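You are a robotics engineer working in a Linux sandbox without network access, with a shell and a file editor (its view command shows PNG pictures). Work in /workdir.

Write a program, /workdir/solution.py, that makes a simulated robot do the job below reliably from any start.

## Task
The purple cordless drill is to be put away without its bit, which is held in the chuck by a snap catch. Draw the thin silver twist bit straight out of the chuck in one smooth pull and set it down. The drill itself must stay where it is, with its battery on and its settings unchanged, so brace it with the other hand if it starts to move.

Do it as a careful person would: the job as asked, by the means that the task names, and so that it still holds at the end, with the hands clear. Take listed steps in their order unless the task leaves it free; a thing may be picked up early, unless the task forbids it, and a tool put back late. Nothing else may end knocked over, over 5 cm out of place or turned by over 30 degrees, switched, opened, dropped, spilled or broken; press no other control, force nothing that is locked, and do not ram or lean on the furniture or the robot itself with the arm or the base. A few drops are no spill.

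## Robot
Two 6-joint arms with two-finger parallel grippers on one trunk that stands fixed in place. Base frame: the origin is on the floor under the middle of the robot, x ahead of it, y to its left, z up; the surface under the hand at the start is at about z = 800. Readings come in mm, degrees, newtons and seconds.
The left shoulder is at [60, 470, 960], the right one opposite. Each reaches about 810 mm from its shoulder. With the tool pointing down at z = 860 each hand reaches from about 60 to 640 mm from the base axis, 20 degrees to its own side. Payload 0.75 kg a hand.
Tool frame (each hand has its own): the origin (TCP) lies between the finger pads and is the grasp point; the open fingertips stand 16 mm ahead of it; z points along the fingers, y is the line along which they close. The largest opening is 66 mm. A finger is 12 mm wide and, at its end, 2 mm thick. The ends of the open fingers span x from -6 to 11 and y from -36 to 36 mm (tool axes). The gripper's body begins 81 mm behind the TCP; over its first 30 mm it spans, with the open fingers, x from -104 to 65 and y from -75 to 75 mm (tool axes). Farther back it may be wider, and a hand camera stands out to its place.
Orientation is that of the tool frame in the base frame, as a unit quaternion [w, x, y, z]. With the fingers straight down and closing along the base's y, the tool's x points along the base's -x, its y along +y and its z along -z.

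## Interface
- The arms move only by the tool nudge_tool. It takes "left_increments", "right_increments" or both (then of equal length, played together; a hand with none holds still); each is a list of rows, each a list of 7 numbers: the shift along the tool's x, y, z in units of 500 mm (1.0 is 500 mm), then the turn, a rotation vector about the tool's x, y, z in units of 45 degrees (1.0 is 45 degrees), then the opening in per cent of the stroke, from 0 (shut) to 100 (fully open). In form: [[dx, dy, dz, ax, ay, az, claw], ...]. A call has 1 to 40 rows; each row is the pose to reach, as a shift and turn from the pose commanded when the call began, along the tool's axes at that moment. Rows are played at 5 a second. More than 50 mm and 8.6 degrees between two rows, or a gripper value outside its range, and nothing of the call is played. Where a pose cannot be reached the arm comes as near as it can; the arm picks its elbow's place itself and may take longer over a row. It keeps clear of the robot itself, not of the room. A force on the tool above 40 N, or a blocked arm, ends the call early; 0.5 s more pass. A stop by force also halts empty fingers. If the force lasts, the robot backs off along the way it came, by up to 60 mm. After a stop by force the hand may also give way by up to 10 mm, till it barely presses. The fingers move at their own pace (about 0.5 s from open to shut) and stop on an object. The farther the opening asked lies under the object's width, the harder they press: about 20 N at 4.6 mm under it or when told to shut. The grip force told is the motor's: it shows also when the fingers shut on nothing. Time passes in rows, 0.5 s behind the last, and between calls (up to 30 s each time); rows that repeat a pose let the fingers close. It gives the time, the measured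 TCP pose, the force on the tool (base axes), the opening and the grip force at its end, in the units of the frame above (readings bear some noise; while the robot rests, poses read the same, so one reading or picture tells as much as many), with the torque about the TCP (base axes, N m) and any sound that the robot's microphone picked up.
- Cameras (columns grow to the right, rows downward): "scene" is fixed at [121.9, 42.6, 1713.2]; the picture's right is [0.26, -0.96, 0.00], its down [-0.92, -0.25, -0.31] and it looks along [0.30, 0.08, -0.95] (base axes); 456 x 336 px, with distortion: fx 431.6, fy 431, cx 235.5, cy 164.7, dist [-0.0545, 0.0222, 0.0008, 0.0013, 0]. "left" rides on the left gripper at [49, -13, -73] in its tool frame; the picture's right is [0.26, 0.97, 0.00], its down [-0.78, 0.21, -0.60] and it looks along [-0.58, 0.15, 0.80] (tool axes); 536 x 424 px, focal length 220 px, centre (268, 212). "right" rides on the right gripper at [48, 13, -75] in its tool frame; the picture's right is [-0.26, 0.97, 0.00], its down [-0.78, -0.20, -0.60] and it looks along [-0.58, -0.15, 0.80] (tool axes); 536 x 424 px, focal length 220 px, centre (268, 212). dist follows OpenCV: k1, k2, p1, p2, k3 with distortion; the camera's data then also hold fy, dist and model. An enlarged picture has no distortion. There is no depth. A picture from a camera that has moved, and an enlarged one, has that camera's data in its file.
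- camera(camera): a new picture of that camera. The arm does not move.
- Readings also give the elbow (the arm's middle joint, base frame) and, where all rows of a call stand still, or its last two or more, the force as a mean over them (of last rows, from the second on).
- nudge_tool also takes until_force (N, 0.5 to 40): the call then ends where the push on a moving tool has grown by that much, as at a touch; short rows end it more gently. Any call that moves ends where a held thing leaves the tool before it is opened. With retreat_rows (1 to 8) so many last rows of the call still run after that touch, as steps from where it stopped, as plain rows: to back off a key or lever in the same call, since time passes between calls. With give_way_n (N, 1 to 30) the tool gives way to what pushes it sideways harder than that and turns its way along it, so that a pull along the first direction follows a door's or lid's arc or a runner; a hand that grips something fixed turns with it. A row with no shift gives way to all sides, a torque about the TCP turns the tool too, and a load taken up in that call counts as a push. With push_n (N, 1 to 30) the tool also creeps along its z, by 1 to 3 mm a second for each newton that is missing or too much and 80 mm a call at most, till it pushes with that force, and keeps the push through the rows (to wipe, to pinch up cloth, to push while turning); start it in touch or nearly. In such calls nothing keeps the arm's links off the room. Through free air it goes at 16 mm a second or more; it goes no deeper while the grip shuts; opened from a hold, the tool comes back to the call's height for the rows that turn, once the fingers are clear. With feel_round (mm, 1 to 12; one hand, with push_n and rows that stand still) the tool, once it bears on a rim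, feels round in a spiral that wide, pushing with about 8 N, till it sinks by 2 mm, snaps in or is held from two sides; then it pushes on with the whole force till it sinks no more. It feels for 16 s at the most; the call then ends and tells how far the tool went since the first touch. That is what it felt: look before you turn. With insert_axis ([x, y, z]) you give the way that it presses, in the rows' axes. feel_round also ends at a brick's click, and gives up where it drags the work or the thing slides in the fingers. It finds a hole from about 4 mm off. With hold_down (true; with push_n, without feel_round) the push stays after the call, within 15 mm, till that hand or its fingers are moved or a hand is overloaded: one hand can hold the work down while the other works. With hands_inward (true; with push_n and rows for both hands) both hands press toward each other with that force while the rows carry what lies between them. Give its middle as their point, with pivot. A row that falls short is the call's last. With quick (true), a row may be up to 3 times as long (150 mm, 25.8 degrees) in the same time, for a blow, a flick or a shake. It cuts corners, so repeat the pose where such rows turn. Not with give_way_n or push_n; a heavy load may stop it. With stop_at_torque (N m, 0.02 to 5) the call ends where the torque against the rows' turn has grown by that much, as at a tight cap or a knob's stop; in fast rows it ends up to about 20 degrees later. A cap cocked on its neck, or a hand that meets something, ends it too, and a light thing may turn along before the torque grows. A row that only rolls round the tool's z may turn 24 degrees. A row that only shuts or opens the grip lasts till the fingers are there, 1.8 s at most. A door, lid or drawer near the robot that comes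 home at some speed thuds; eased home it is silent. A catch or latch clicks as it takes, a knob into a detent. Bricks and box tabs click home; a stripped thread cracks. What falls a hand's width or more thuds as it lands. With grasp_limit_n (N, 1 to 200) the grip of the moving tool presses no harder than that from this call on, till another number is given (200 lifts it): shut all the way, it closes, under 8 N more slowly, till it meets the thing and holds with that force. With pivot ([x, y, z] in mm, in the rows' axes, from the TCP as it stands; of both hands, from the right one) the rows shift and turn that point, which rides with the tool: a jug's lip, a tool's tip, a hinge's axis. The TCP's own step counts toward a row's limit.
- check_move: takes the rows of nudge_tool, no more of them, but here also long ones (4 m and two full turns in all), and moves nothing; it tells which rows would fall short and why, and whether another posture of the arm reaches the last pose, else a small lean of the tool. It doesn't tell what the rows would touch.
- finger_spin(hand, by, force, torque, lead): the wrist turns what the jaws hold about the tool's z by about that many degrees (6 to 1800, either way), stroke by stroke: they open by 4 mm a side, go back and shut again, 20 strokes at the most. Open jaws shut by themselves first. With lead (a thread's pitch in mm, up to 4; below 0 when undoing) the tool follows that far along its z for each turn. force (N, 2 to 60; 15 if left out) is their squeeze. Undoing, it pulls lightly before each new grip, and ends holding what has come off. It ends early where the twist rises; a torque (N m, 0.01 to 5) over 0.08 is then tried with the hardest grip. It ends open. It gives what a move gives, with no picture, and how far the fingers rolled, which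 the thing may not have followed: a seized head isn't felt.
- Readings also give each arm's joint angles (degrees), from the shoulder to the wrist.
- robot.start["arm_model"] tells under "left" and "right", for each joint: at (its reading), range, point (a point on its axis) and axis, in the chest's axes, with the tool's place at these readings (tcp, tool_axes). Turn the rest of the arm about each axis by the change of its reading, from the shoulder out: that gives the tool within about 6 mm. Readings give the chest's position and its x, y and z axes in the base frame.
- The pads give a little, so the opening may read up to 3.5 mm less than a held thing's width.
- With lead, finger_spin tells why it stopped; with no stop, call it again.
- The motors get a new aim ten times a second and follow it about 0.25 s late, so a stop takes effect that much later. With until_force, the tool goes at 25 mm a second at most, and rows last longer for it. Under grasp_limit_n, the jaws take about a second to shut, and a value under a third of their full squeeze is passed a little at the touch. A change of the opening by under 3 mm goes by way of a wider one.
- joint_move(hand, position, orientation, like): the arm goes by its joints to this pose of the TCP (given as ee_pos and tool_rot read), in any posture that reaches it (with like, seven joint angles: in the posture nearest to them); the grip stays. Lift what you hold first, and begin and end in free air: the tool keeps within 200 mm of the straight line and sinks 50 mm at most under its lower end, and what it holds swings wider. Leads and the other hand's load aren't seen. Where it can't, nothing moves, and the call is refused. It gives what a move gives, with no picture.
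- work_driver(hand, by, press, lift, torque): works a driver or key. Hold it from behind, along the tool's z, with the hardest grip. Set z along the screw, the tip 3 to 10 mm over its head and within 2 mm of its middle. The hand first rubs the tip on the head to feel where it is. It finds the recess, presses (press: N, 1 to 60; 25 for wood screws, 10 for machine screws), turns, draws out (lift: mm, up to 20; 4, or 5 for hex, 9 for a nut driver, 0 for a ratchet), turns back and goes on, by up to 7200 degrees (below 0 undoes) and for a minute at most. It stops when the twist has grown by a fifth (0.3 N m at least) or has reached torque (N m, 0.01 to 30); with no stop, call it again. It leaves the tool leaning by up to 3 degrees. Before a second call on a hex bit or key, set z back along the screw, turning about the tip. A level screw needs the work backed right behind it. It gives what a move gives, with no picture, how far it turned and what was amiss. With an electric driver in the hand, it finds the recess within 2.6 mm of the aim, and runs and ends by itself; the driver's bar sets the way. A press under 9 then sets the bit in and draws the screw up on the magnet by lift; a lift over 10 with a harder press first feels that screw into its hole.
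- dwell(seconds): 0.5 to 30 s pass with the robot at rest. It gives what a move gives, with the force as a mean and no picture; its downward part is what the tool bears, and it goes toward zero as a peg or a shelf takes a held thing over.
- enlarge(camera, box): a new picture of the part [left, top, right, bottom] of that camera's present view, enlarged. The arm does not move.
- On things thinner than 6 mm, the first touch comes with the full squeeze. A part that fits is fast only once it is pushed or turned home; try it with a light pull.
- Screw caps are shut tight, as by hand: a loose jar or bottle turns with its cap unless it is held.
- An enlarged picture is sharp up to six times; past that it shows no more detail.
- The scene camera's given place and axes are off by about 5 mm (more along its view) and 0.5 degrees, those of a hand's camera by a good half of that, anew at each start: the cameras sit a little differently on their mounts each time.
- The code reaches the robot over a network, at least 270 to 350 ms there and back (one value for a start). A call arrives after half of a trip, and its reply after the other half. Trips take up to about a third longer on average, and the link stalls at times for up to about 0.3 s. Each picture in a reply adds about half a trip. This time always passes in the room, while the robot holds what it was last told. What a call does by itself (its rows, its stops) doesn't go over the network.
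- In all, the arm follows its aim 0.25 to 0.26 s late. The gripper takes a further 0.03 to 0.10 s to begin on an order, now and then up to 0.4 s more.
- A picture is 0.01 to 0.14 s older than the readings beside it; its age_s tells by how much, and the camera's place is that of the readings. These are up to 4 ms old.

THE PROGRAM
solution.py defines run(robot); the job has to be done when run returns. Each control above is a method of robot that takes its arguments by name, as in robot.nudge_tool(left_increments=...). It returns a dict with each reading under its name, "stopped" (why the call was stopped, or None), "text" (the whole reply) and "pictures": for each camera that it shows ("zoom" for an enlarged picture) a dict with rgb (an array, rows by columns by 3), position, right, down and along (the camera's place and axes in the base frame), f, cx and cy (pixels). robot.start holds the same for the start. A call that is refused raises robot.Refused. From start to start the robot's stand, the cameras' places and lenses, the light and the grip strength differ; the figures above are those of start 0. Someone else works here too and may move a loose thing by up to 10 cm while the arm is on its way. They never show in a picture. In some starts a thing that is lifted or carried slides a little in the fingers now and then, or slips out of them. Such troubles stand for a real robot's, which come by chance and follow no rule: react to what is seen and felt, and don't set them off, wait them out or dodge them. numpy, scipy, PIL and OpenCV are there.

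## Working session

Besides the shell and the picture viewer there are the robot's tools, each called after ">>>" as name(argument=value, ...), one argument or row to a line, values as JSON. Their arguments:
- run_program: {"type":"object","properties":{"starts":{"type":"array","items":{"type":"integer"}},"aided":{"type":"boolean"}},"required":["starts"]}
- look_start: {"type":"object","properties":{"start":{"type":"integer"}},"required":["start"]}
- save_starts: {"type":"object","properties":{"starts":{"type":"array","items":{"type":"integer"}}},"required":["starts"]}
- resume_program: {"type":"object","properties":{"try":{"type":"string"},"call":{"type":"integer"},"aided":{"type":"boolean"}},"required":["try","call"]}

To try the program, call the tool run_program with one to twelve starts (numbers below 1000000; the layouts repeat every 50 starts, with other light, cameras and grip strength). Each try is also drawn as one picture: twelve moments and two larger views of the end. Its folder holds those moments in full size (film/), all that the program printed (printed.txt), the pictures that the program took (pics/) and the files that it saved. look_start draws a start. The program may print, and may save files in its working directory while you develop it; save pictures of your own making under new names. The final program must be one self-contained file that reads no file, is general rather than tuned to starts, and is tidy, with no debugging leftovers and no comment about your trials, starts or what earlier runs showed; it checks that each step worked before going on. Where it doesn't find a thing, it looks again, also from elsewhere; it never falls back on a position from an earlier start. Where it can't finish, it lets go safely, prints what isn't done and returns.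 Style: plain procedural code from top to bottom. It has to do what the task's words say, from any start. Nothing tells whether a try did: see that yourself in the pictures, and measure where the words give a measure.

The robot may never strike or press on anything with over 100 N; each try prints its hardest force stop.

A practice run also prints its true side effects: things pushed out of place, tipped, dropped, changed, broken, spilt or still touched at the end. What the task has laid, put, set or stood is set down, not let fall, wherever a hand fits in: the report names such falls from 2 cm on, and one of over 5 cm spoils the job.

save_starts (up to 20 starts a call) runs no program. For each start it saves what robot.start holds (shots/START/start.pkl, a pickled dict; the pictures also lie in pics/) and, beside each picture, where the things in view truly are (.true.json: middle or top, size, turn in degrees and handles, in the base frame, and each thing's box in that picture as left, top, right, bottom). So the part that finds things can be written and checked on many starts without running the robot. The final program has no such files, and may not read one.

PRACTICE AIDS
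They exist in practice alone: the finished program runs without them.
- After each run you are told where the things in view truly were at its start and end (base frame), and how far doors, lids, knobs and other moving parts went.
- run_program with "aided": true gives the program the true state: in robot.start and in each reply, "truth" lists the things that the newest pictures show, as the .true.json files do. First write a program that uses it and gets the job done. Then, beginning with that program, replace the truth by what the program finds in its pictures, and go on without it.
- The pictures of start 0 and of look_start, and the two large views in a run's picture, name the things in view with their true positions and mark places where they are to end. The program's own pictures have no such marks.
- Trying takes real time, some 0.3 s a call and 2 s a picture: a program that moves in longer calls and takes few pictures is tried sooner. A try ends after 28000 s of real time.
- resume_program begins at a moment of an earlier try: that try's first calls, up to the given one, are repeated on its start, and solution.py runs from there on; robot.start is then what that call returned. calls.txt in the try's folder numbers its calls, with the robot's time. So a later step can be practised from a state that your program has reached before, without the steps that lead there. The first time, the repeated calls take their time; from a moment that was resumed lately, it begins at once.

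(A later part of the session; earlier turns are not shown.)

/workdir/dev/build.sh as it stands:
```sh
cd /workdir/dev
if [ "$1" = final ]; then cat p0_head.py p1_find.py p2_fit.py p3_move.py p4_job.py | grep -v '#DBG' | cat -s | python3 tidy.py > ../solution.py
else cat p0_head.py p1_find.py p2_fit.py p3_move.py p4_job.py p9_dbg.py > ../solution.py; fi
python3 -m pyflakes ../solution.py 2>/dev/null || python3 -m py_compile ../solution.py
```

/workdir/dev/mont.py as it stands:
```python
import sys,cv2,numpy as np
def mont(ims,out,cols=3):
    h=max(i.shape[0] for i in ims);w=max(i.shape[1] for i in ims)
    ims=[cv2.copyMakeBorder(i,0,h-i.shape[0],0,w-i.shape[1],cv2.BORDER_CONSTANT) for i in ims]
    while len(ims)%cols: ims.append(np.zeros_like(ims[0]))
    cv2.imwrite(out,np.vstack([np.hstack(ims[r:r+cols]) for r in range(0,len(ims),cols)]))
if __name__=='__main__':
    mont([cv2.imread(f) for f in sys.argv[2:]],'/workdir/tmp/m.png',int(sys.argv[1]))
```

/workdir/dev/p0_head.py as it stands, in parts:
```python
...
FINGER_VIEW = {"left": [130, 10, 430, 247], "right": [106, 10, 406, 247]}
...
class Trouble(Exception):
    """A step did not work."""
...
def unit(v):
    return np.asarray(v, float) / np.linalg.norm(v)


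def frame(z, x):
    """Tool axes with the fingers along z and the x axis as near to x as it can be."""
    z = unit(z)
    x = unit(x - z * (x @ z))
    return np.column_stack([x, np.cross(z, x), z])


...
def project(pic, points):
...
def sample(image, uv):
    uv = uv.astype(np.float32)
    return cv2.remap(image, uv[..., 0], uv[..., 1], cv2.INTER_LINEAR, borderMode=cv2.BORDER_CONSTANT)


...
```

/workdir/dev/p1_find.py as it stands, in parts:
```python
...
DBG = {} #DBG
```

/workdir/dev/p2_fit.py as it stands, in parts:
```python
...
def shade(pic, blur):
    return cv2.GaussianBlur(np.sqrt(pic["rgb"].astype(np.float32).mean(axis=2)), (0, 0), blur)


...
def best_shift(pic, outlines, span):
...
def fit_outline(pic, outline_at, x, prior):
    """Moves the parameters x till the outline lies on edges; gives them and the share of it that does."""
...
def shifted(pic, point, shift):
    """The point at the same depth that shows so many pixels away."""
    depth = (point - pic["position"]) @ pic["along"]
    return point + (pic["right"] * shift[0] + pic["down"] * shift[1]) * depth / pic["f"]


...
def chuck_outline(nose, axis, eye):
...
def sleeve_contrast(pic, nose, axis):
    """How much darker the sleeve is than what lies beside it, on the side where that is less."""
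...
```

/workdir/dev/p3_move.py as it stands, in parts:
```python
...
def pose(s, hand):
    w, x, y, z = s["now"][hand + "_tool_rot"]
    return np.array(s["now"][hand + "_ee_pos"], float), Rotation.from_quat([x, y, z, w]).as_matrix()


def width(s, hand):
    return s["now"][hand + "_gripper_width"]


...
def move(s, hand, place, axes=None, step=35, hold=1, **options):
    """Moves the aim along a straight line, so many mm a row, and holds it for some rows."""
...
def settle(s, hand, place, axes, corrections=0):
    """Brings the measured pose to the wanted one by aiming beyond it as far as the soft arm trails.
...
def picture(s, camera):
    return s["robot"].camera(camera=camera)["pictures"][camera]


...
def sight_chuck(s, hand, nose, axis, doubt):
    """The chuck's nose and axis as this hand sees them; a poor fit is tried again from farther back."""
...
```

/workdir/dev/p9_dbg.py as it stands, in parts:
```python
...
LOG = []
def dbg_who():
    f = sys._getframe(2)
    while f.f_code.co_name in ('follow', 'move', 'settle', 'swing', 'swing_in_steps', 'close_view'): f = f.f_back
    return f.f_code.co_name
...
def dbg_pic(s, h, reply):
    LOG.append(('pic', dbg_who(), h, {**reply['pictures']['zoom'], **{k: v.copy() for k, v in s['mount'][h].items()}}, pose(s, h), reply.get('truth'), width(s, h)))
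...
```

```bash
cd /workdir/dev; cat p2_fit.py p3_move.py
```

```text
# Fitting outlines in a hand camera's picture; places are in the tool frame

def shade(pic, blur):
    return cv2.GaussianBlur(np.sqrt(pic["rgb"].astype(np.float32).mean(axis=2)), (0, 0), blur)


def outline_pixels(pic, outline):
    """Pixels of an outline and its normals there, which point to the brighter side."""
    points, tangents, outward = outline
    uv = project(pic, points)
    t = project(pic, points + 0.1 * tangents) - uv
    n = np.column_stack([t[:, 1], -t[:, 0]]) / np.linalg.norm(t, axis=1)[:, None]
    return uv, n * np.sign(((project(pic, points + 0.1 * outward) - uv) * n).sum(axis=1))[:, None]


def best_shift(pic, outlines, span):
    """Slides each outline over the picture; gives the best score, that outline's index and its shift in pixels."""
    k = 150.0 / pic["f"]
    small = cv2.GaussianBlur(cv2.resize(shade(pic, 0.5 / k), None, fx=k, fy=k), (0, 0), 0.7)
    s = int(span * k)
    gx, gy = (np.pad(cv2.Sobel(small, cv2.CV_32F, a, 1 - a) / 8, 2 * s + 1) for a in (1, 0))
    best = (-np.inf, 0, np.zeros(2))
    for i, outline in enumerate(outlines):
        uv, normals = outline_pixels(pic, outline)
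        score = np.zeros((2 * s + 1, 2 * s + 1), np.float32)
        for (u, v), n in zip(np.round((uv + 0.5) * k - 0.5).astype(int) + s + 1, normals.astype(np.float32)):
            if 0 <= u < gx.shape[1] - 2 * s and 0 <= v < gx.shape[0] - 2 * s:
                x, y = gx[v:v + 2 * s + 1, u:u + 2 * s + 1], gy[v:v + 2 * s + 1, u:u + 2 * s + 1]
                score += np.sqrt(np.clip(x * n[0] + y * n[1] - np.abs(x * n[1] - y * n[0]), 0, 1.5))
        v, u = np.unravel_index(score.argmax(), score.shape)
        if score[v, u] > best[0]:
            best = (score[v, u], i, np.array([u - s, v - s]) / k)
    return best


def fit_outline(pic, outline_at, x, prior):
    """Moves the parameters x till the outline lies on edges; gives them and the share of it that does."""
    image = shade(pic, 0.9)
    px = pic["f"] / 220.0
    for reach in (5, 4, 3, 2, 1.5, 1.5):
        uv, n = outline_pixels(pic, outline_at(x))
        steps = np.arange(-reach * px - 1, reach * px + 1.01, 0.25)
        across = uv[:, None] + n[:, None] * steps[:, None]
        side = np.column_stack([-n[:, 1], n[:, 0]])[:, None]
        profile = np.mean([sample(image, across + side * o) for o in (-2, -1, 0, 1, 2)], axis=0)
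        rise, steps = profile[:, 8:] - profile[:, :-8], steps[4:-4]
        at = np.argmax(rise * np.exp(-0.5 * (steps / (reach * px)) ** 2), axis=1)
        seen = inside(pic, uv) & (rise[np.arange(len(at)), at] > 0.15)
        edge = uv + n * steps[at, None]

        def misfit(y):
            return np.r_[((project(pic, outline_at(y)[0]) - edge) * n).sum(axis=1) * seen / px, prior(y)]

        r = misfit(x)
        slopes = np.column_stack([(misfit(x + 1e-3 * e) - r) * 1e3 for e in np.eye(len(x))])
        step = np.zeros(len(x))
        for _ in range(8):
            weight = 1 / np.sqrt(1 + ((r + slopes @ step) * 4 / reach) ** 2)
            weight[len(seen):] = 1
            step = -np.linalg.lstsq(slopes * weight[:, None], r * weight, rcond=None)[0]
        x = x + step
    return x, np.mean(seen & (np.abs(misfit(x)[:len(seen)]) < 0.7))


def shifted(pic, point, shift):
    """The point at the same depth that shows so many pixels away."""
    depth = (point - pic["position"]) @ pic["along"]
    return point + (pic["right"] * shift[0] + pic["down"] * shift[1]) * depth / pic["f"]


def finger_outline(width, offset):
    points, tangents, outward = [], [], []
    for s in (-1, 1):
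        y = s * width / 2
        near, far = np.array([8.7, y, 16.0]), np.array([-1.2, y, 16.1])
        back = near + [0, 2.1 * s, 0]
        for a, b, out in ((near, far, [0, -s, 0]), (far, far + [-10.3, 2.8 * s, -30], [0, -s, 0]),
                          (back, back + [5.1, 10.2 * s, -25], [1, 0, 0.6])):
            for f in np.linspace(0.15, 0.85, 8):
                points.append(a + f * (b - a) + offset)
                tangents.append(unit(b - a))
                outward.append(out)
    return np.array(points), np.array(tangents), np.array(outward, float)


def find_fingers(pic, width):
    """How far from their given place the fingers show, in the tool frame, and how well they fit."""
    tip = np.array([4.0, 0, 16])
    guesses = [unit(tip - pic["position"]) * d for d in np.arange(-12, 12.1, 1.5)]
    _, i, shift = best_shift(pic, [finger_outline(width, g) for g in guesses], 0.12 * pic["f"])
    x = shifted(pic, tip + guesses[i], shift) - tip
    return fit_outline(pic, lambda y: finger_outline(width, y), x, lambda y: y * 0.01)


def chuck_outline(nose, axis, eye):
    """Sides and rims of the chuck's cone and sleeve."""
    height = (eye - nose) @ axis
    u = eye - nose - height * axis
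    distance = np.linalg.norm(u)
    u = u / distance
    v = np.cross(axis, u)
    points, tangents, outward = [], [], []
    sides = [(-22.3, 21.5, -8.7, 16.1, 8), (-44.3, 22.3, -22.3, 21.7, 10)]
    rims = [(-8.7, 16.1, [-72, -64, -56, -48, 48, 56, 64, 72]), (-22.3, 21.5, np.linspace(-60, 60, 12))]
    for ta, ra, tb, rb, count in sides:
        slope = (rb - ra) / (tb - ta)
        c = np.clip((ra + slope * (height - ta)) / distance, -0.99, 0.99)
        f = np.linspace(0.12, 0.88, count)[:, None]
        for s in (-1, 1):
            e = c * u + s * np.sqrt(1 - c * c) * v
            points.append(nose + axis * (ta + f * (tb - ta)) + e * (ra + f * (rb - ra)))
            tangents.append(np.tile(axis + slope * e, (count, 1)))
            outward.append(np.tile(e, (count, 1)))
    for t, r, angles in rims:
        a = np.radians(angles)[:, None]
        e = np.cos(a) * u + np.sin(a) * v
        points.append(nose + axis * t + e * r)
        tangents.append(np.cos(a) * v - np.sin(a) * u)
        outward.append(np.tile(axis, (len(a), 1)))
    return np.vstack(points), np.vstack(tangents), np.vstack(outward)


def sleeve_contrast(pic, nose, axis):
    """How much darker the sleeve is than what lies beside it, on the side where that is less."""
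    side = unit(np.cross(axis, nose - pic["position"]))
    rows = nose + axis * np.linspace(-36, -25, 5)[:, None, None]
    uv = project(pic, rows + side * np.array([-27, -16, 16, 27])[:, None])
    level = np.median(sample(shade(pic, 1.5), uv), axis=0)
    return min(level[0] - level[1], level[3] - level[2])


def find_chuck(pic, nose, axis, across, deep):
    """The chuck's nose and axis, sought so many mm across and along the line of sight from a guess, or None."""
    eye = pic["position"]
    side = unit(np.cross(axis, nose - eye))
    ahead = np.cross(side, axis)
    distance = np.linalg.norm(nose - eye)
    scales = np.exp(np.linspace(-1, 1, 2 * max(2, round(deep / distance / 0.03)) + 1) * deep / distance)
    best = None
    for offset in np.linspace(-1, 1, 2 * round(across / 40) + 1)[::2 if across < 20 else 1] * max(across - 20, 0):
        guesses = [(eye + (nose + side * offset - eye) * k, lean) for k in scales for lean in (-0.09, 0, 0.09)]
        outlines = [chuck_outline(n, unit(axis + side * lean), eye) for n, lean in guesses]
        score, i, shift = best_shift(pic, outlines, min(across, 40) / distance * pic["f"])
        if best is None or score > best[0]:
            best = (score, np.r_[shifted(pic, guesses[i][0] - 22 * axis, shift) + 22 * axis, guesses[i][1], 0])
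    first = best[1]

    def axis_at(y):
        return unit(axis + side * y[3] + ahead * y[4])

    x, share = fit_outline(pic, lambda y: chuck_outline(y[:3], axis_at(y), eye), first,
                           lambda y: np.r_[(y[:3] - first[:3]) * 0.02, y[3:] * [1, 6]])
    contrast = sleeve_contrast(pic, x[:3], axis_at(x))
    DBG.update(fit=(x[:3], axis_at(x), share, contrast)) #DBG
    if share > 0.65 and contrast > 1.5 and abs((x[:3] - nose) @ ahead) < deep + 10:
        return x[:3], axis_at(x)
    return None


def bit_share(pic, root, axis, start, end):
    """The share of a stretch of a line along which something as thin as the bit stands out."""
    points = root + axis * np.linspace(start, end, 24)[:, None]
    side = unit(np.cross(axis, root - pic["position"]))
    image = shade(pic, 0.7)
    cut = np.arange(-5, 5.01, 0.25)
    profile = sample(image, project(pic, points[:, None] + side * cut[:, None]))
    left, right = profile[:, cut < -3].mean(axis=1), profile[:, cut > 3].mean(axis=1)
    core = profile[:, np.abs(cut) < 1.8]
    stands_out = np.maximum(np.minimum(left, right) - core.min(axis=1), core.max(axis=1) - np.maximum(left, right))
    return np.mean((stands_out > 0.5) & inside(pic, project(pic, points)))


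# Moving and looking. The dict s holds the robot, its last readings, and each hand's aim, opening and camera mount.

def pose(s, hand):
    w, x, y, z = s["now"][hand + "_tool_rot"]
    return np.array(s["now"][hand + "_ee_pos"], float), Rotation.from_quat([x, y, z, w]).as_matrix()


def width(s, hand):
    return s["now"][hand + "_gripper_width"]


def shoulder(s, hand):
    start = s["robot"].start
    return np.array(start["arm_model"][hand]["point"][1]) + start["chest position"]


def heading(s, hand, point):
    """The level direction from a shoulder to a point. A hand that keeps to it never has to roll its forearm."""
    return unit((point - shoulder(s, hand)) * [1, 1, 0])


def follow(s, hand, poses, may_stop=False, **options):
    """Plays one row for each pose."""
    place, axes = s["aim"][hand]
    rows = [[*(axes.T @ (p - place) / 500), *(Rotation.from_matrix(axes.T @ a).as_rotvec(degrees=True) / 45),
             s["opening"][hand]] for p, a in poses]
    s["now"] = s["robot"].nudge_tool(**{hand + "_increments": np.array(rows, float).tolist()}, **options)
    s["aim"][hand] = poses[-1]
    dbg_move(s, hand) #DBG
    if s["now"]["stopped"]:
        s["aim"][hand] = pose(s, hand)
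        if not may_stop:
            raise Trouble(s["now"]["stopped"])


def move(s, hand, place, axes=None, step=35, hold=1, **options):
    """Moves the aim along a straight line, so many mm a row, and holds it for some rows."""
    start, turned = s["aim"][hand]
    turn = np.zeros(3) if axes is None else Rotation.from_matrix(turned.T @ axes).as_rotvec()
    count = int(np.clip(np.ceil(max(np.linalg.norm(place - start) / step, np.linalg.norm(turn) / 0.12)), 1, 40 - hold))
    shares = np.r_[np.arange(1, count + 1) / count, np.ones(hold)]
    poses = [(start + (place - start) * f, turned @ Rotation.from_rotvec(turn * f).as_matrix()) for f in shares]
    follow(s, hand, poses, **options)


def settle(s, hand, place, axes, corrections=0):
    """Brings the measured pose to the wanted one by aiming beyond it as far as the soft arm trails.

    The shoulder sticks and then slips, so errors in height are corrected by half and small ones not at all.
    """
    for k in range(corrections + 1):
        at, turned = pose(s, hand)
        error = place - at
        if k > 0:
            error[2] *= 0.5 if abs(error[2]) > 3 else 0
            if np.linalg.norm(error) < 1.0 and abs(error @ axes[:, 2]) < 0.6:
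                return
        aim, aimed = s["aim"][hand]
        move(s, hand, aim + error, axes @ turned.T @ aimed, step=12, hold=3)


def swing(s, hand, place, pitch):
    """Goes by the joints, which takes the wrist through its stretched posture without a flip."""
    axes = pitched(heading(s, hand, place), pitch)
    x, y, z, w = Rotation.from_matrix(axes).as_quat().tolist()
    like = [s["now"][hand + "_joint angles"][0], 15.0, 0.0, 100.0, 0.0, pitch - 30.0, 0.0]
    s["now"] = s["robot"].joint_move(hand=hand, position=place.tolist(), orientation=[w, x, y, z], like=like)
    s["aim"][hand] = (place, axes)
    dbg_move(s, hand) #DBG
    if s["now"]["stopped"]:
        s["aim"][hand] = pose(s, hand)
        raise Trouble(s["now"]["stopped"])


def set_opening(s, hand, percent, rows=4):
    s["opening"][hand] = percent
    follow(s, hand, [s["aim"][hand]] * rows, may_stop=percent > 0)


def arm_at(model, angles):
    """The tool's place and turn and the joints' points and axes at these joint angles."""
    turn, shift, points, axes = np.eye(3), np.zeros(3), [], []
    for zero, point, axis, angle in zip(model["at"], np.array(model["point"]), np.array(model["axis"]), angles):
        points.append(turn @ point + shift)
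        axes.append(turn @ axis)
        joint = Rotation.from_rotvec(axis * np.radians(angle - zero)).as_matrix()
        turn, shift = turn @ joint, shift + turn @ (point - joint @ point)
    return turn @ model["tcp"] + shift, turn, np.array(points), np.array(axes)


def straining(s, hand, force, wrist_lift=0.0):
    """The aim at which the soft joints exert this force while the tool stays as it is.

    A wrist lift (degrees) raises the fingers on top of that.
    """
    model, angles = s["robot"].start["arm_model"][hand], np.array(s["now"][hand + "_joint angles"])
    place, turn, points, axes = arm_at(model, angles)
    bend = np.degrees(np.cross(axes, (place - points) / 1000) @ force / JOINT_STIFFNESS)
    bend[5] -= wrist_lift
    bent_place, bent_turn = arm_at(model, angles + bend)[:2]
    at, turned = pose(s, hand)
    return at + bent_place - place, bent_turn @ turn.T @ turned


def mount_of(s, hand):
    """A hand camera's place and axes in the tool frame."""
    pic = s["robot"].start["pictures"][hand]
    place, axes = pose(s, hand)
    return {"position": axes.T @ (pic["position"] - place), **{k: axes.T @ pic[k] for k in ("right", "down", "along")}}


def picture(s, camera):
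    return s["robot"].camera(camera=camera)["pictures"][camera]


def close_view(s, hand):
    """An enlarged picture of what lies before the fingers, with the camera given in the tool frame."""
    reply = s["robot"].enlarge(camera=hand, box=FINGER_VIEW[hand])
    dbg_pic(s, hand, reply) #DBG
    return {**reply["pictures"]["zoom"], **s["mount"][hand]}


def calibrate(s, hand):
    """Corrects the camera's place by where it sees the open fingers."""
    for _ in range(3):
        offset, share = find_fingers(close_view(s, hand), width(s, hand))
        if share < 0.8: print(hand, 'fingers', offset, round(share, 2)) #DBG
        if share > 0.68:
            s["mount"][hand]["position"] -= offset
            return
        move(s, hand, s["aim"][hand][0] + 25 * UP)
    raise Trouble(f"the {hand} camera does not make out its fingers")


def sight_chuck(s, hand, nose, axis, doubt):
    """The chuck's nose and axis as this hand sees them; a poor fit is tried again from farther back."""
    for attempt in range(3):
        if attempt:
            aim, aimed = s["aim"][hand]
            move(s, hand, aim - 15 * aimed[:, 2], hold=2)
        pic = close_view(s, hand)
        place, axes = pose(s, hand)
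        found, way, share = find_chuck(pic, axes.T @ (nose - place), axes.T @ axis, doubt * (1 + attempt / 2))
        dbg_fit(s, hand, pic, found, way, share, False, axes.T @ (nose - place), axes.T @ axis, doubt) #DBG
        if share < 0.75: print(hand, 'chuck share', round(share, 2), doubt) #DBG
        if share > 0.68:
            return place + axes @ found, axes @ way
    raise Trouble(f"the {hand} camera does not find the chuck")
```

```bash
cd /workdir/dev; cat p4_job.py p9_dbg.py; cat tf.py rep.py ov.py
```

```text
# The steps of the job

def pitch_of(s, hand):
    return -np.degrees(np.arcsin(np.clip(s["aim"][hand][1][2, 2], -1, 1)))


def swing_in_steps(s, hand, place, pitch):
    start, first = s["aim"][hand][0], pitch_of(s, hand)
    count = max(1, int(np.ceil(abs(pitch - first) / 46)))
    for f in np.arange(1, count + 1) / count:
        swing(s, hand, start + (place - start) * f, first + (pitch - first) * f)


def park(s, hand):
    """Opens a hand, lifts it off its work and takes it aside, above the drill's height."""
    if s["opening"][hand] < 100:
        set_opening(s, hand, 100)
    place, axes = s["aim"][hand]
    if place[2] < 1070:
        move(s, hand, place + 40 * UP - 25 * axes[:, 2], step=15, may_stop=True)
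        move(s, hand, np.r_[(place - 70 * axes[:, 2])[:2], 1100], may_stop=True)
    swing_in_steps(s, hand, PARK[hand], 45 if pitch_of(s, hand) < 45 else 80)


def survey(s):
    """The chuck's nose and axis and a spot for the bit: from the scene camera, else from the left hand."""
    pic = s["scene"] = picture(s, "scene")
    drill = None
    for pitch, lookout in ((None, None), (60, [330, 260, 1160]), (90, [330, 300, 1160]), (60, [400, 120, 1180])):
        if lookout:
            swing_in_steps(s, "left", np.array(lookout, float), pitch)
            pic = picture(s, "left")
        drill = drill or find_drill(pic)
        if drill:
            nose, toward = drill
            spot = find_spot(pic, nose, toward, shoulder(s, "left"))
            if spot is not None:
                print('survey', nose, spot) #DBG
                return nose, toward * np.sin(LEAN) + UP * np.cos(LEAN), spot
    raise Trouble("no bare spot for the bit is in view" if drill else "the drill is not in view")


def bit_grip(s, nose, axis, back):
    """The left hand's pose square to the bit, so far short of pinching it."""
    point = nose + axis * PINCH_AT
    way = heading(s, "left", point)
    axes = frame(way - UP * (way @ axis) / axis[2], -axis)
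    return point - axes @ (BIT_SEAT + [0, 0, back]), axes


def sleeve_grip(s, nose, axis, back):
    """The right hand's pose with its pads along the chuck's axis, just above the nose and so far short of it."""
    point = nose + axis * 8
    axes = frame(heading(s, "right", point) + 0.07 * UP, -axis)
    return point - axes @ (SLEEVE_SEAT + [0, 0, back]), axes


def surround(s, hand, grip, nose, axis):
    """Brings an open hand level round the bit, looking on the way; gives the chuck as that hand sees it."""
    high = nose + 120 * UP - 120 * heading(s, hand, nose)
    swing_in_steps(s, hand, high, 40)
    swing(s, hand, high, -4)
    calibrate(s, hand)
    if drill_shifted(s["scene"], picture(s, "scene"), nose):
        raise Trouble("the drill has been moved")
    move(s, hand, *grip(s, nose, axis, 95), hold=2)
    seen = sight_chuck(s, hand, nose, axis, 50)
    for back in (50, 18, 0):
        settle(s, hand, *grip(s, *seen, back))
        seen = sight_chuck(s, hand, *seen, 12)
    return seen


def brace(s, nose, axis):
    """Closes the right hand on the chuck's sleeve, coming down over the bit so that the chuck stays in view."""
    place, axes = sleeve_grip(s, *surround(s, "right", sleeve_grip, nose, axis), 0)
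    settle(s, "right", place + axis * (BRACE_AT - 8), axes, corrections=3)
    set_opening(s, "right", 0)
    if abs(width(s, "right") - SLEEVE_WIDTH) > 4:
        raise Trouble("the right hand did not close on the chuck's sleeve")


def pinch(s, seen):
    """Closes the left hand on the bit, and again deeper or shallower till the width tells that it is seated."""
    settle(s, "left", *bit_grip(s, *seen, 30))
    place, axes = bit_grip(s, *seen, 0)
    s["opening"]["left"] = 50
    for tries_left in range(5, -1, -1):
        settle(s, "left", place, axes, corrections=3)
        close_view(s, "left") #DBG
        off = axes.T @ (pose(s, "left")[0] - bit_grip(s, *seen, 0)[0]) #DBG
        set_opening(s, "left", 0)
        gap = width(s, "left")
        print('pinch', off, gap, s["now"]["left_gripper_force"]) #DBG
        if abs(gap - SEATED_WIDTH) < 0.45 or (tries_left == 0 and 0.3 < gap < 4):
            LOG.append(('seen', 'pinch', 'left', seen)) #DBG
            return
        set_opening(s, "left", 30, rows=2)
        if gap > 5:
            place = place + 4 * seen[1]
        else:
            place = place + axes[:, 2] * np.clip((gap - SEATED_WIDTH) * 1.8, -2.5, 1.6)
    raise Trouble("the left hand did not close on the bit")


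def pull(s, axis):
    """Draws the bit out along the axis in one stroke while the right hand bears down.

    The arm takes up the strain and the wrist carries it through the catch, which keeps the shoulder's
    friction out of the force reading.
    """
    resting = s["aim"]["right"]
    follow(s, "right", [straining(s, "right", -axis * force) for force in (0, 4, 8, 10, 10)])
    before = pose(s, "left")[0]
    stroke = [straining(s, "left", axis * force, lift)
              for force, lift in ((11, 0), (20, 0), (27, 0), (31, 2), (31, 4), (31, 6))]
    place, axes = stroke[-1]
    stroke += [(place + axis * farther, axes) for farther in (8, 18, 30, 42, 42)]
    follow(s, "left", stroke, may_stop=True)
    risen = (pose(s, "left")[0] - before) @ axis
    free = "pop" in s["now"]["text"] or (risen > 35 and width(s, "left") > 0.3)
    print('pull', "pop" in s["now"]["text"], round(risen), width(s, "left")) #DBG
    close_view(s, "left") #DBG
    move(s, "right", *resting, step=12, may_stop=True)
    if not free:
        raise Trouble("the bit stayed in the chuck")
    if risen < 50:
        move(s, "left", before + 90 * axis, step=12, may_stop=True)


def lay_down(s, spot):
    """Carries the bit to the spot, lowers it till the fingertips touch the table and lets go."""
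    swing_in_steps(s, "left", spot + 170 * UP, 75)
    close_view(s, "left") #DBG
    move(s, "left", spot + 55 * UP, step=25)
    move(s, "left", spot + 38 * UP, step=6)
    touched = np.inf
    for _ in range(6):
        move(s, "left", s["aim"]["left"][0] - 36 * UP, step=1.0, may_stop=True, until_force=6)
        height = pose(s, "left")[0][2]
        if s["now"]["stopped"] and (height < TABLE + 23 or abs(height - touched) < 2):
            break
        touched = height
    print('touch', height, width(s, "left")) #DBG
    close_view(s, "left") #DBG
    set_opening(s, "left", 20, rows=5)
    set_opening(s, "left", 50, rows=2)
    move(s, "left", s["aim"]["left"][0] + 45 * UP, step=15)
    set_opening(s, "left", 100, rows=2)
    close_view(s, "left") #DBG


def draw_bit(s):
    """Gets the bit out of the chuck and into the left hand, starting afresh where a step fails; gives its spot."""
    for tries_left in range(3, -1, -1):
        try:
            park(s, "left")
            park(s, "right")
            nose, axis, spot = survey(s)
            seen = surround(s, "left", bit_grip, nose, axis)
            settle(s, "left", *bit_grip(s, *seen, 85))
            brace(s, nose, axis)
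            pinch(s, seen)
            pull(s, axis)
            return spot
        except (Trouble, s["robot"].Refused) as trouble:
            if tries_left == 0:
                raise
            print("Starting again:", trouble)


def run(robot):
    s = {"robot": robot, "now": robot.start, "opening": {"left": 100, "right": 100}}
    s["aim"] = {hand: pose(s, hand) for hand in PARK}
    s["mount"] = {hand: mount_of(s, hand) for hand in PARK}
    try:
        spot = draw_bit(s)
        lay_down(s, spot)
        park(s, "left")
        park(s, "right")
    except (Trouble, robot.Refused) as trouble:
        print("Not done:", trouble)
    dbg_save() #DBG


import pickle, sys
np.set_printoptions(precision=1, suppress=True, linewidth=200)
LOG = []
def dbg_who():
    f = sys._getframe(2)
    while f.f_code.co_name in ('follow', 'move', 'settle', 'swing', 'swing_in_steps', 'close_view'): f = f.f_back
    return f.f_code.co_name
def dbg_move(s, h):
    r = s['now']; p, A = pose(s, h)
    LOG.append(('move', dbg_who(), h, s['aim'][h], {k: v for k, v in r.items() if k != 'pictures'}))
    if r['stopped'] and 'as was asked' not in r['stopped']: print('STOP', dbg_who(), r['stopped'][:90])
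def dbg_pic(s, h, reply):
    LOG.append(('pic', dbg_who(), h, {**reply['pictures']['zoom'], **{k: v.copy() for k, v in s['mount'][h].items()}}, pose(s, h), reply.get('truth'), width(s, h)))
def dbg_fit(s, h, pic, found, way, share, braced, n0, a0, doubt):
    LOG.append(('fit', dbg_who(), h, found, way, share, braced, n0, a0, doubt))
def dbg_save():
    pickle.dump(LOG, open('log.pkl', 'wb'))
import sys,glob,os,numpy as np,time
from rep import load
sys.path.insert(0,'/workdir');import solution as S
from multiprocessing import Pool
def one(run):
    L=load(run);out=[]
    for i,e in enumerate(L):
        if e[0]=='pic' and e[1]=='calibrate':
            o,sh=S.find_fingers(e[3],e[6]);out.append(f'   fingers {e[2][0]} {np.round(o,1)} {sh:.2f}')
        if e[0]=='fit' and not e[6] and L[i-1][0]=='pic':
            d=e[9];t=time.time();r=S.find_chuck(L[i-1][3],e[7],e[8],*((100,30) if d>=30 else (15,12)));n,a,sh,c=S.DBG['fit']
            if d>=30 or r is None or np.linalg.norm(n-e[3])>.6 or sh<.75 or c<3: out.append(f'   {e[2][0]} d{d} {"OK " if r else "REJ"} off {np.round(n-e[7],1)} vs old {np.round(np.clip(n-e[3],-999,999),1)} share {sh:.2f} (old {e[5]:.2f}) contrast {c:.1f} {time.time()-t:.1f}s')
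    return run+'\n'+'\n'.join(out)
if __name__=='__main__':
    R=[os.path.basename(p) for a in sys.argv[1:] for p in sorted(glob.glob(f'/workdir/runs/{a}*'))]
    with Pool(4) as p: print('\n'.join(p.map(one,R)))
import pickle,sys,numpy as np
from scipy.spatial.transform import Rotation
np.set_printoptions(precision=1,suppress=True,linewidth=220)
def load(run): return pickle.load(open(f'/workdir/runs/{run}/log.pkl','rb'))
if __name__=='__main__':
    who=sys.argv[2:]
    for e in load(sys.argv[1]):
        if who and e[1] not in who and e[0] not in who: continue
        if e[0]=='move':
            _,w,h,(P,A),r=e;q=np.array(r[h+'_joint angles'])
            print(f"{r['time']:5.1f} {w[:8]:8} {h[0]}",np.array(r[h+'_ee_pos']),'e',r[h+'_ee_pos']-P,'F',np.round(r[h+'_wrist_force']).astype(int),'w',r[h+'_gripper_width'],r[h+'_gripper_force'],'q',np.round(q[3:6]).astype(int),r['stopped'] or '')
        elif e[0]=='fit':
            _,w,h,n,a,sh,br,n0,a0,d=e;print(f'      fit {h[0]}',n,'d',n-n0,np.degrees(a[1:]),round(sh,2),'braced' if br else '')
import sys,cv2,numpy as np
from rep import load
from mont import mont
sys.path.insert(0,'/workdir');import solution as S
def pics(run):
    L=load(run)
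    for i,e in enumerate(L):
        if e[0]=='pic': yield e,(L[i+1] if i+1<len(L) and L[i+1][0]=='fit' else None)
def draw(e,f,scale=.6):
    p=e[3];im=(255*(p['rgb'][...,::-1]/255.)**.7).astype(np.uint8).copy()
    if f:
        for u in S.project(p,S.chuck_outline(f[3],f[4],p['position'])[0]):cv2.circle(im,tuple(int(v) for v in np.clip(np.nan_to_num(u),-9,9999)),2,(0,255,0),-1)
    cv2.putText(im,f'{e[1][:9]} {e[2][0]}'+(f' {f[5]:.2f}' if f else ''),(5,415),0,.9,(0,255,255),2)
    return cv2.resize(im,None,fx=scale,fy=scale,interpolation=cv2.INTER_AREA)
if __name__=='__main__':
    P=list(pics(sys.argv[1]));sel=[int(a) for a in sys.argv[2:]] or range(len(P))
    mont([draw(*P[i],.6 if len(sel)>6 else .8) for i in sel],'/workdir/tmp/m.png',4 if len(sel)>6 else 3)
```

```bash
cd /workdir/dev; ls ../runs | tail -20; python3 tf.py 036 2>&1 | tail -60
```

```text
022_start3
023_start3
024_start3
025_start3
026_start3
027_start3
028_start3
029_start3
030_start3
031_start3
032_start3
033_start3
034_start0
035_start0
036_start1
036_start10
036_start17
036_start27
036_start3
036_start8
036_start1
   fingers l [ 3.3 -0.  -5.6] 0.94
   l d50 OK  off [ 1.4 17.4 16.4] vs old [ 0. -0.  0.] share 1.00 (old 1.00) contrast 7.2 1.4s
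   fingers r [0.5 0.8 4.4] 0.85
   r d50 OK  off [ 19.4 -32.7  -3.1] vs old [ 0.  -0.   0.1] share 0.98 (old 0.98) contrast 5.5 1.1s
036_start10
   fingers l [-2.7  1.3  4.7] 1.00
   l d50 OK  off [-10.5  15.8   2.6] vs old [-0.  0. -0.] share 0.96 (old 0.96) contrast 7.9 1.2s
   fingers r [-1.6 -0.1  4.2] 0.85
   r d50 OK  off [ 11.9 -33.6 -12.9] vs old [ 0.   0.  -0.1] share 1.00 (old 1.00) contrast 6.0 1.3s
036_start17
   fingers l [ 3.9 -0.3 -4.7] 0.96
   l d50 OK  off [-6.7 44.8 -1.4] vs old [ 0.  -0.1 -0.1] share 0.96 (old 0.96) contrast 7.4 1.4s
   fingers r [-1.  -0.5 -0.3] 0.85
   r d50 OK  off [-8.4 11.6  4.7] vs old [-0. -0. -0.] share 1.00 (old 1.00) contrast 7.2 1.2s
036_start27
   fingers l [-0.1 -1.8  0.4] 0.98
   l d50 REJ off [ 14.  -62.3 -10.1] vs old [  0.6 -24.3  22.4] share 0.77 (old 0.32) contrast 0.0 1.4s
   l d50 REJ off [ 14.5 -64.6 -10. ] vs old [   6.4   17.1 -103. ] share 0.86 (old 0.93) contrast -5.7 1.1s
   l d12 REJ off [-16.4 -17.9  12.9] vs old [-999. -999.  999.] share 0.23 (old 0.00) contrast -0.0 0.2s
   l d12 REJ off [ -0.1   8.8 -23.1] vs old [ 999. -999. -999.] share 0.21 (old 0.46) contrast -0.5 0.2s
   l d12 REJ off [  8.8   0.2 -57.6] vs old [ 42.2 -31.2 -80.5] share 0.27 (old 0.41) contrast -0.6 0.2s
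   fingers l [-0.  0. -0.] 0.96
   l d50 REJ off [ 15.2 -64.  -13.6] vs old [  1.2 -25.5  22.5] share 0.66 (old 0.27) contrast 0.0 1.1s
   l d50 REJ off [ 15.2 -66.6 -14.1] vs old [   6.8   20.4 -110.3] share 0.86 (old 0.89) contrast 0.0 0.7s
   l d12 REJ off [ -9.6 -16.  -23.4] vs old [-999. -999.  999.] share 0.18 (old 0.00) contrast -0.2 0.2s
   l d12 REJ off [ -4.7   9.7 -30.1] vs old [-999. -999. -999.] share 0.21 (old 0.00) contrast -0.7 0.2s
   l d12 REJ off [ -4.8   9.9 -16. ] vs old [ 30.7 -31.7 -54.4] share 0.23 (old 0.46) contrast -0.5 0.2s
   fingers l [ 0.  0. -0.] 0.98
   l d50 REJ off [ 13.7 -61.4 -10.8] vs old [ -41.1 -311.2  999. ] share 0.82 (old 0.00) contrast 0.0 1.0s
   l d50 REJ off [ 13.9 -63.3 -11.1] vs old [-0.   0.  -0.1] share 0.86 (old 0.86) contrast -6.0 0.6s
   fingers r [-2.2 -1.  10.3] 0.92
   r d50 OK  off [  3.3 -10.2  -8.1] vs old [-0.  0.  0.] share 1.00 (old 0.98) contrast 6.7 0.6s
036_start3
   fingers l [-3.5 -1.8  0.1] 0.83
   l d50 OK  off [-13.7  15.7 -11.1] vs old [-0.   0.  -0.1] share 0.91 (old 0.91) contrast 7.0 1.0s
   fingers r [-2.   0.1 -3.5] 0.77
   r d50 OK  off [ 13.2 -38.4   2. ] vs old [ 0. -0.  0.] share 1.00 (old 1.00) contrast 6.6 1.0s
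036_start8
   fingers l [ 3.1 -2.8  1.8] 1.00
   l d50 OK  off [7.8 7.7 9.2] vs old [ 0. -0.  0.] share 1.00 (old 1.00) contrast 7.7 0.9s
   fingers r [ 2.6  3.7 -0.9] 0.83
   r d50 OK  off [ 11.9 -12.3   6.7] vs old [ 0. -0.  0.] share 1.00 (old 1.00) contrast 7.1 0.9s
```

```bash
cd /workdir/dev; python3 ov.py 036_start27 1 2 7 8 13 14; cp ../tmp/m.png ../tmp/m1.png; python3 ov.py 036_start17 1 2 3 4 6 7; ls ../runs/036_start27 ../runs/036_start27/pics | head -30
```

```text
../runs/036_start27:
calls.txt
film
film.png
log.pkl
pics
printed.txt
solution.py

../runs/036_start27/pics:
000_left.json
000_left.png
000_right.json
000_right.png
000_scene.json
000_scene.png
003_scene.json
003_scene.png
007_zoom.json
007_zoom.png
008_scene.json
008_scene.png
010_zoom.json
010_zoom.png
012_zoom.json
012_zoom.png
015_zoom.json
015_zoom.png
017_zoom.json
017_zoom.png
```

View /workdir/tmp/m1.png

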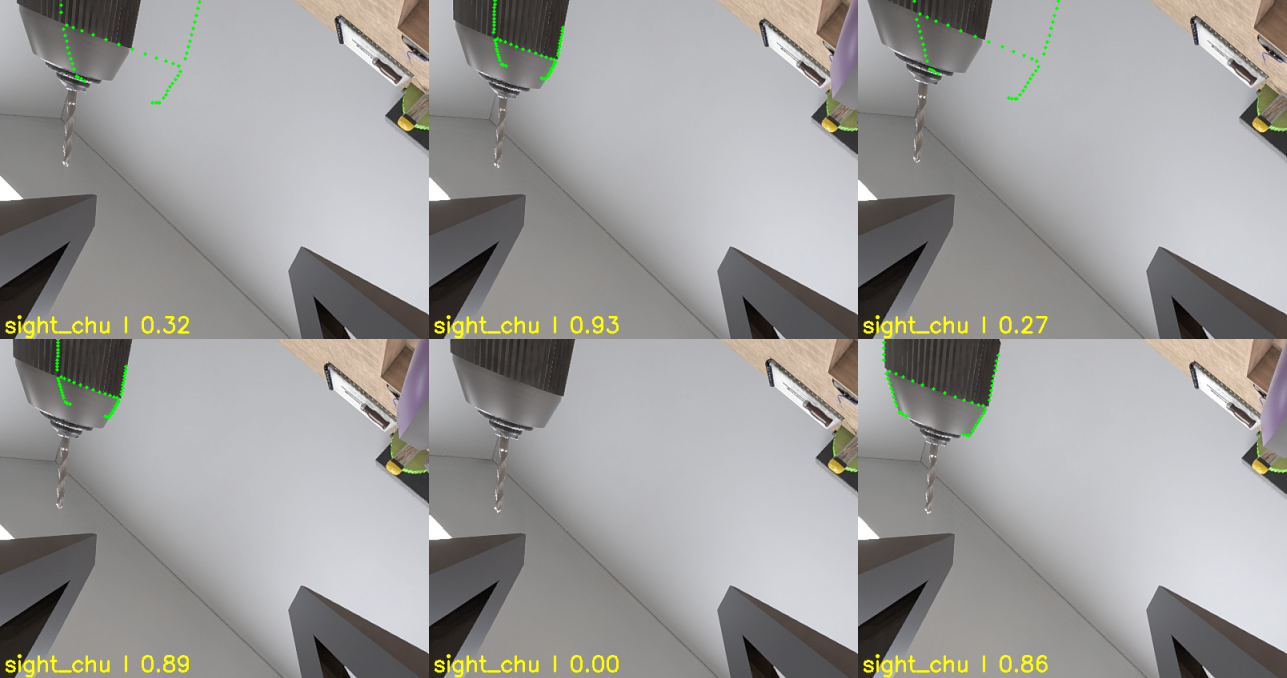

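View /workdir/tmp/m.png

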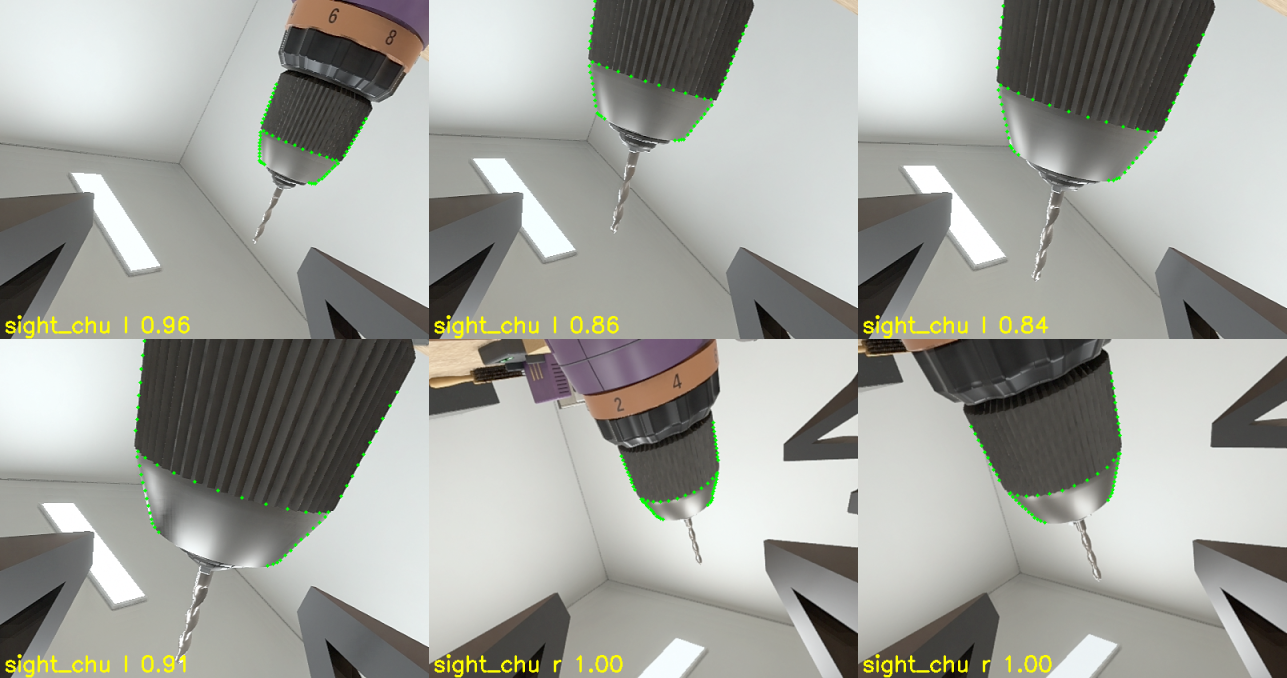

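```bash
cd /workdir/dev; python3 - <<'E'
import re
p=open('p2_fit.py').read()
a=p.index('def sleeve_contrast');b=p.index('def bit_share')
p=p[:a]+'''def sleeve_contrast(pic, nose, axis):
    """How much darker the sleeve is than what lies beside it, on the side where that is less."""
    side = unit(np.cross(axis, nose - pic["position"]))
    rows = nose + axis * np.linspace(-32, -24, 5)[:, None, None]
    uv = project(pic, rows + side * np.array([-27, -16, 16, 27])[:, None])
    level = np.median(sample(shade(pic, 1.0), np.clip(uv, 1, np.array(pic["rgb"].shape[1::-1]) - 2)), axis=0)
    return min(level[0] - level[1], level[3] - level[2])


def find_chuck(pic, nose, axis, doubt, sideways=0):
    """The chuck's nose and axis, sought within the doubt of a guess and so much farther to the sides, or None."""
    eye = pic["position"]
    side = unit(np.cross(axis, nose - eye))
    ahead = np.cross(side, axis)
    distance = np.linalg.norm(nose - eye)
    scales = np.exp(np.linspace(-1, 1, 2 * round(doubt / distance / 0.035) + 1) * doubt / distance)
    best, first = -np.inf, None
    for offset in np.arange(-sideways, sideways + 1, 40):
        guesses = [(eye + (nose + side * offset - eye) * k, lean) for k in scales for lean in (-0.09, 0, 0.09)]
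        outlines = [chuck_outline(n, unit(axis + side * lean), eye) for n, lean in guesses]
        score, i, shift = best_shift(pic, outlines, 1.3 * doubt / distance * pic["f"])
        if score > best:
            best, first = score, np.r_[shifted(pic, guesses[i][0] - 22 * axis, shift) + 22 * axis, guesses[i][1], 0]

    def axis_at(y):
        return unit(axis + side * y[3] + ahead * y[4])

    x, share = fit_outline(pic, lambda y: chuck_outline(y[:3], axis_at(y), eye), first,
                           lambda y: np.r_[(y[:3] - first[:3]) * 0.02, y[3:] * [1, 6]])
    contrast = sleeve_contrast(pic, x[:3], axis_at(x))
    DBG.update(fit=(x[:3], axis_at(x), share, contrast)) #DBG
    if share > 0.65 and contrast > 1.5 and abs((x[:3] - nose) @ ahead) < doubt + 10:
        return x[:3], axis_at(x)
    return None


'''+p[b:]
open('p2_fit.py','w').write(p)

p=open('p3_move.py').read()
a=p.index('def close_view');b=p.index('def calibrate')
p=p[:a]+'''def wide_view(s, hand):
    """A hand camera's whole picture, with the camera given in the tool frame."""
    pic = {**picture(s, hand), **s["mount"][hand]}
    dbg_pic(s, hand, pic) #DBG
    return pic


def close_view(s, hand):
    """An enlarged picture of what lies before the fingers, with the camera given in the tool frame."""
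    pic = {**s["robot"].enlarge(camera=hand, box=FINGER_VIEW[hand])["pictures"]["zoom"], **s["mount"][hand]}
    dbg_pic(s, hand, pic) #DBG
    return pic


'''+p[b:]
a=p.index('def sight_chuck')
p=p[:a]+'''def sight_chuck(s, hand, nose, axis, from_afar=False):
    """The chuck's nose and axis as this hand sees them. Where they are not found it looks again from elsewhere."""
    aim, aimed = s["aim"][hand]
    other_views = ([12, 0, -20], [12, 45, -20], [12, -45, -20]) if from_afar else ([0, 0, -15], [0, 0, -30])
    for step in (None, *other_views):
        if step:
            move(s, hand, aim + aimed @ step, hold=2)
        place, axes = pose(s, hand)
        guess = axes.T @ (nose - place), axes.T @ axis
        if from_afar:
            found = find_chuck(wide_view(s, hand), *guess, 35, sideways=80)
        else:
            found = find_chuck(close_view(s, hand), *guess, 15)
        dbg_fit(s, hand, found, *guess, from_afar) #DBG
        if found:
            return place + axes @ found[0], axes @ found[1]
    raise Trouble(f"the {hand} camera does not find the chuck")
'''
open('p3_move.py','w').write(p)

p=open('p4_job.py').read()
p=p.replace('''    move(s, hand, *grip(s, nose, axis, 95), hold=2)
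    seen = sight_chuck(s, hand, nose, axis, 50)
    for back in (50, 18, 0):
        settle(s, hand, *grip(s, *seen, back))
        seen = sight_chuck(s, hand, *seen, 12)
''','''    move(s, hand, *grip(s, nose - 8 * axis, axis, 100), hold=2)
    seen = sight_chuck(s, hand, nose, axis, from_afar=True)
    for back in (80, 45, 18, 0):
        settle(s, hand, *grip(s, *seen, back))
        seen = sight_chuck(s, hand, *seen)
''')
open('p4_job.py','w').write(p)

p=open('p9_dbg.py').read()
a=p.index('def dbg_pic');b=p.index('def dbg_save')
p=p[:a]+'''def dbg_pic(s, h, pic):
    LOG.append(('pic', dbg_who(), h, {k: (v.copy() if hasattr(v, 'copy') else v) for k, v in pic.items()}, pose(s, h), None, width(s, h)))
def dbg_fit(s, h, found, n0, a0, far):
    n, a, share, contrast = DBG['fit']
    if not found or share < .75 or contrast < 3: print(h, 'chuck', 'ok' if found else 'REJ', far, round(share, 2), round(float(contrast), 1))
    LOG.append(('fit', dbg_who(), h, n, a, share, False, n0, a0, 50 if far else 12))
'''+p[b:]
p=p.replace("'close_view')","'close_view', 'wide_view')")
open('p9_dbg.py','w').write(p)
p=open('tf.py').read()
p=p.replace("*((100,30) if d>=30 else (15,12))","*((35,80) if d>=30 else (15,))")
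open('tf.py','w').write(p)
E
sh build.sh; python3 tf.py 036 022 2>&1 | grep -v fingers
```

```text
036_start1
   l d50 OK  off [ 1.4 17.4 16.4] vs old [ 0. -0. -0.] share 1.00 (old 1.00) contrast 7.2 1.0s
   r d50 OK  off [ 19.4 -32.7  -3.1] vs old [-0.  -0.   0.1] share 0.98 (old 0.98) contrast 5.5 0.8s
036_start10
   l d50 OK  off [-10.5  15.7   2.6] vs old [ 0.  -0.  -0.1] share 0.98 (old 0.96) contrast 7.9 1.5s
   r d50 OK  off [ 11.9 -33.7 -12.8] vs old [-0. -0.  0.] share 1.00 (old 1.00) contrast 5.8 0.9s
036_start17
   l d50 OK  off [-6.7 44.9 -1.4] vs old [ 0.  -0.  -0.2] share 0.96 (old 0.96) contrast 7.5 1.6s
   r d50 OK  off [-8.4 11.6  4.7] vs old [-0. -0. -0.] share 1.00 (old 1.00) contrast 7.2 1.1s
036_start27
   l d50 OK  off [ 14.  -62.4  -9.9] vs old [  0.6 -24.4  22.6] share 0.77 (old 0.32) contrast 7.6 1.2s
   l d50 OK  off [ 14.5 -64.6 -10. ] vs old [   6.4   17.1 -103. ] share 0.86 (old 0.93) contrast 7.5 0.9s
   l d12 REJ off [-22.2  22.3   1.4] vs old [-999. -999.  999.] share 0.27 (old 0.00) contrast -0.5 0.1s
   l d12 REJ off [-8.1 19.9 -8.6] vs old [ 999. -999. -999.] share 0.21 (old 0.46) contrast -0.4 0.1s
   l d12 REJ off [-41.3  34.7  56.7] vs old [-7.9  3.3 33.8] share 0.41 (old 0.41) contrast -0.4 0.2s
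   l d50 OK  off [ 15.2 -64.  -13.6] vs old [  1.3 -25.5  22.5] share 0.66 (old 0.27) contrast 5.7 1.2s
   l d50 OK  off [ 15.2 -66.5 -14.2] vs old [   6.8   20.4 -110.4] share 0.86 (old 0.89) contrast 7.5 1.2s
   l d12 REJ off [-23.5 -17.8  30.5] vs old [-999. -999.  999.] share 0.25 (old 0.00) contrast 0.0 0.1s
   l d12 REJ off [ -0.5   7.7 -48.8] vs old [-999. -999. -999.] share 0.27 (old 0.00) contrast -1.0 0.1s
   l d12 REJ off [ -4.8   9.9 -16. ] vs old [ 30.7 -31.7 -54.4] share 0.23 (old 0.46) contrast -0.5 0.1s
   l d50 OK  off [ 13.7 -61.4 -10.8] vs old [ -41.1 -311.3  999. ] share 0.82 (old 0.00) contrast 7.4 1.1s
   l d50 OK  off [ 13.9 -63.3 -11.1] vs old [ 0.  0. -0.] share 0.86 (old 0.86) contrast 7.5 0.9s
   r d50 OK  off [  3.3 -10.2  -8. ] vs old [-0.1  0.   0.1] share 1.00 (old 0.98) contrast 6.7 0.6s
036_start3
   l d50 OK  off [-13.7  15.7 -11.1] vs old [ 0.  -0.  -0.1] share 0.91 (old 0.91) contrast 7.0 1.1s
   r d50 OK  off [ 13.2 -38.4   1.9] vs old [ 0.  0. -0.] share 1.00 (old 1.00) contrast 6.6 1.1s
036_start8
   l d50 OK  off [7.7 7.7 9.3] vs old [ 0.  -0.   0.1] share 1.00 (old 1.00) contrast 7.7 1.1s
   r d50 OK  off [ 11.9 -12.3   6.7] vs old [ 0. -0.  0.] share 1.00 (old 1.00) contrast 7.1 1.0s
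022_start0
   l d30 OK  off [ 14.1 -11.4   9.1] vs old [-0. -0.  0.] share 0.89 (old 0.89) contrast 7.7 0.9s
   r d30 OK  off [  5.2 -10.7  13.4] vs old [-0.  0. -0.] share 1.00 (old 1.00) contrast 6.2 1.1s
022_start2
   l d30 OK  off [ -4.9 -21.9 -17. ] vs old [ 0.   0.  -0.1] share 0.96 (old 0.96) contrast 8.3 0.9s
   r d30 OK  off [ 6.3 -1.   9. ] vs old [-0.   0.   0.1] share 0.98 (old 0.98) contrast 6.5 0.9s
022_start3
   l d30 OK  off [-13.3  15.3 -10.9] vs old [ 0. -0. -0.] share 0.91 (old 0.91) contrast 6.9 0.9s
   r d30 OK  off [ 19.5 -44.5 -15.3] vs old [  7.1 -58.4  86.4] share 1.00 (old 0.12) contrast 6.7 0.7s
   r d30 OK  off [ 21.  -47.5 -14.9] vs old [  11.7 -105.   -85.6] share 1.00 (old 0.32) contrast 6.6 0.5s
   r d30 OK  off [ 21.4 -49.  -14.9] vs old [ 0.  0. -0.] share 1.00 (old 1.00) contrast 6.5 0.4s
```

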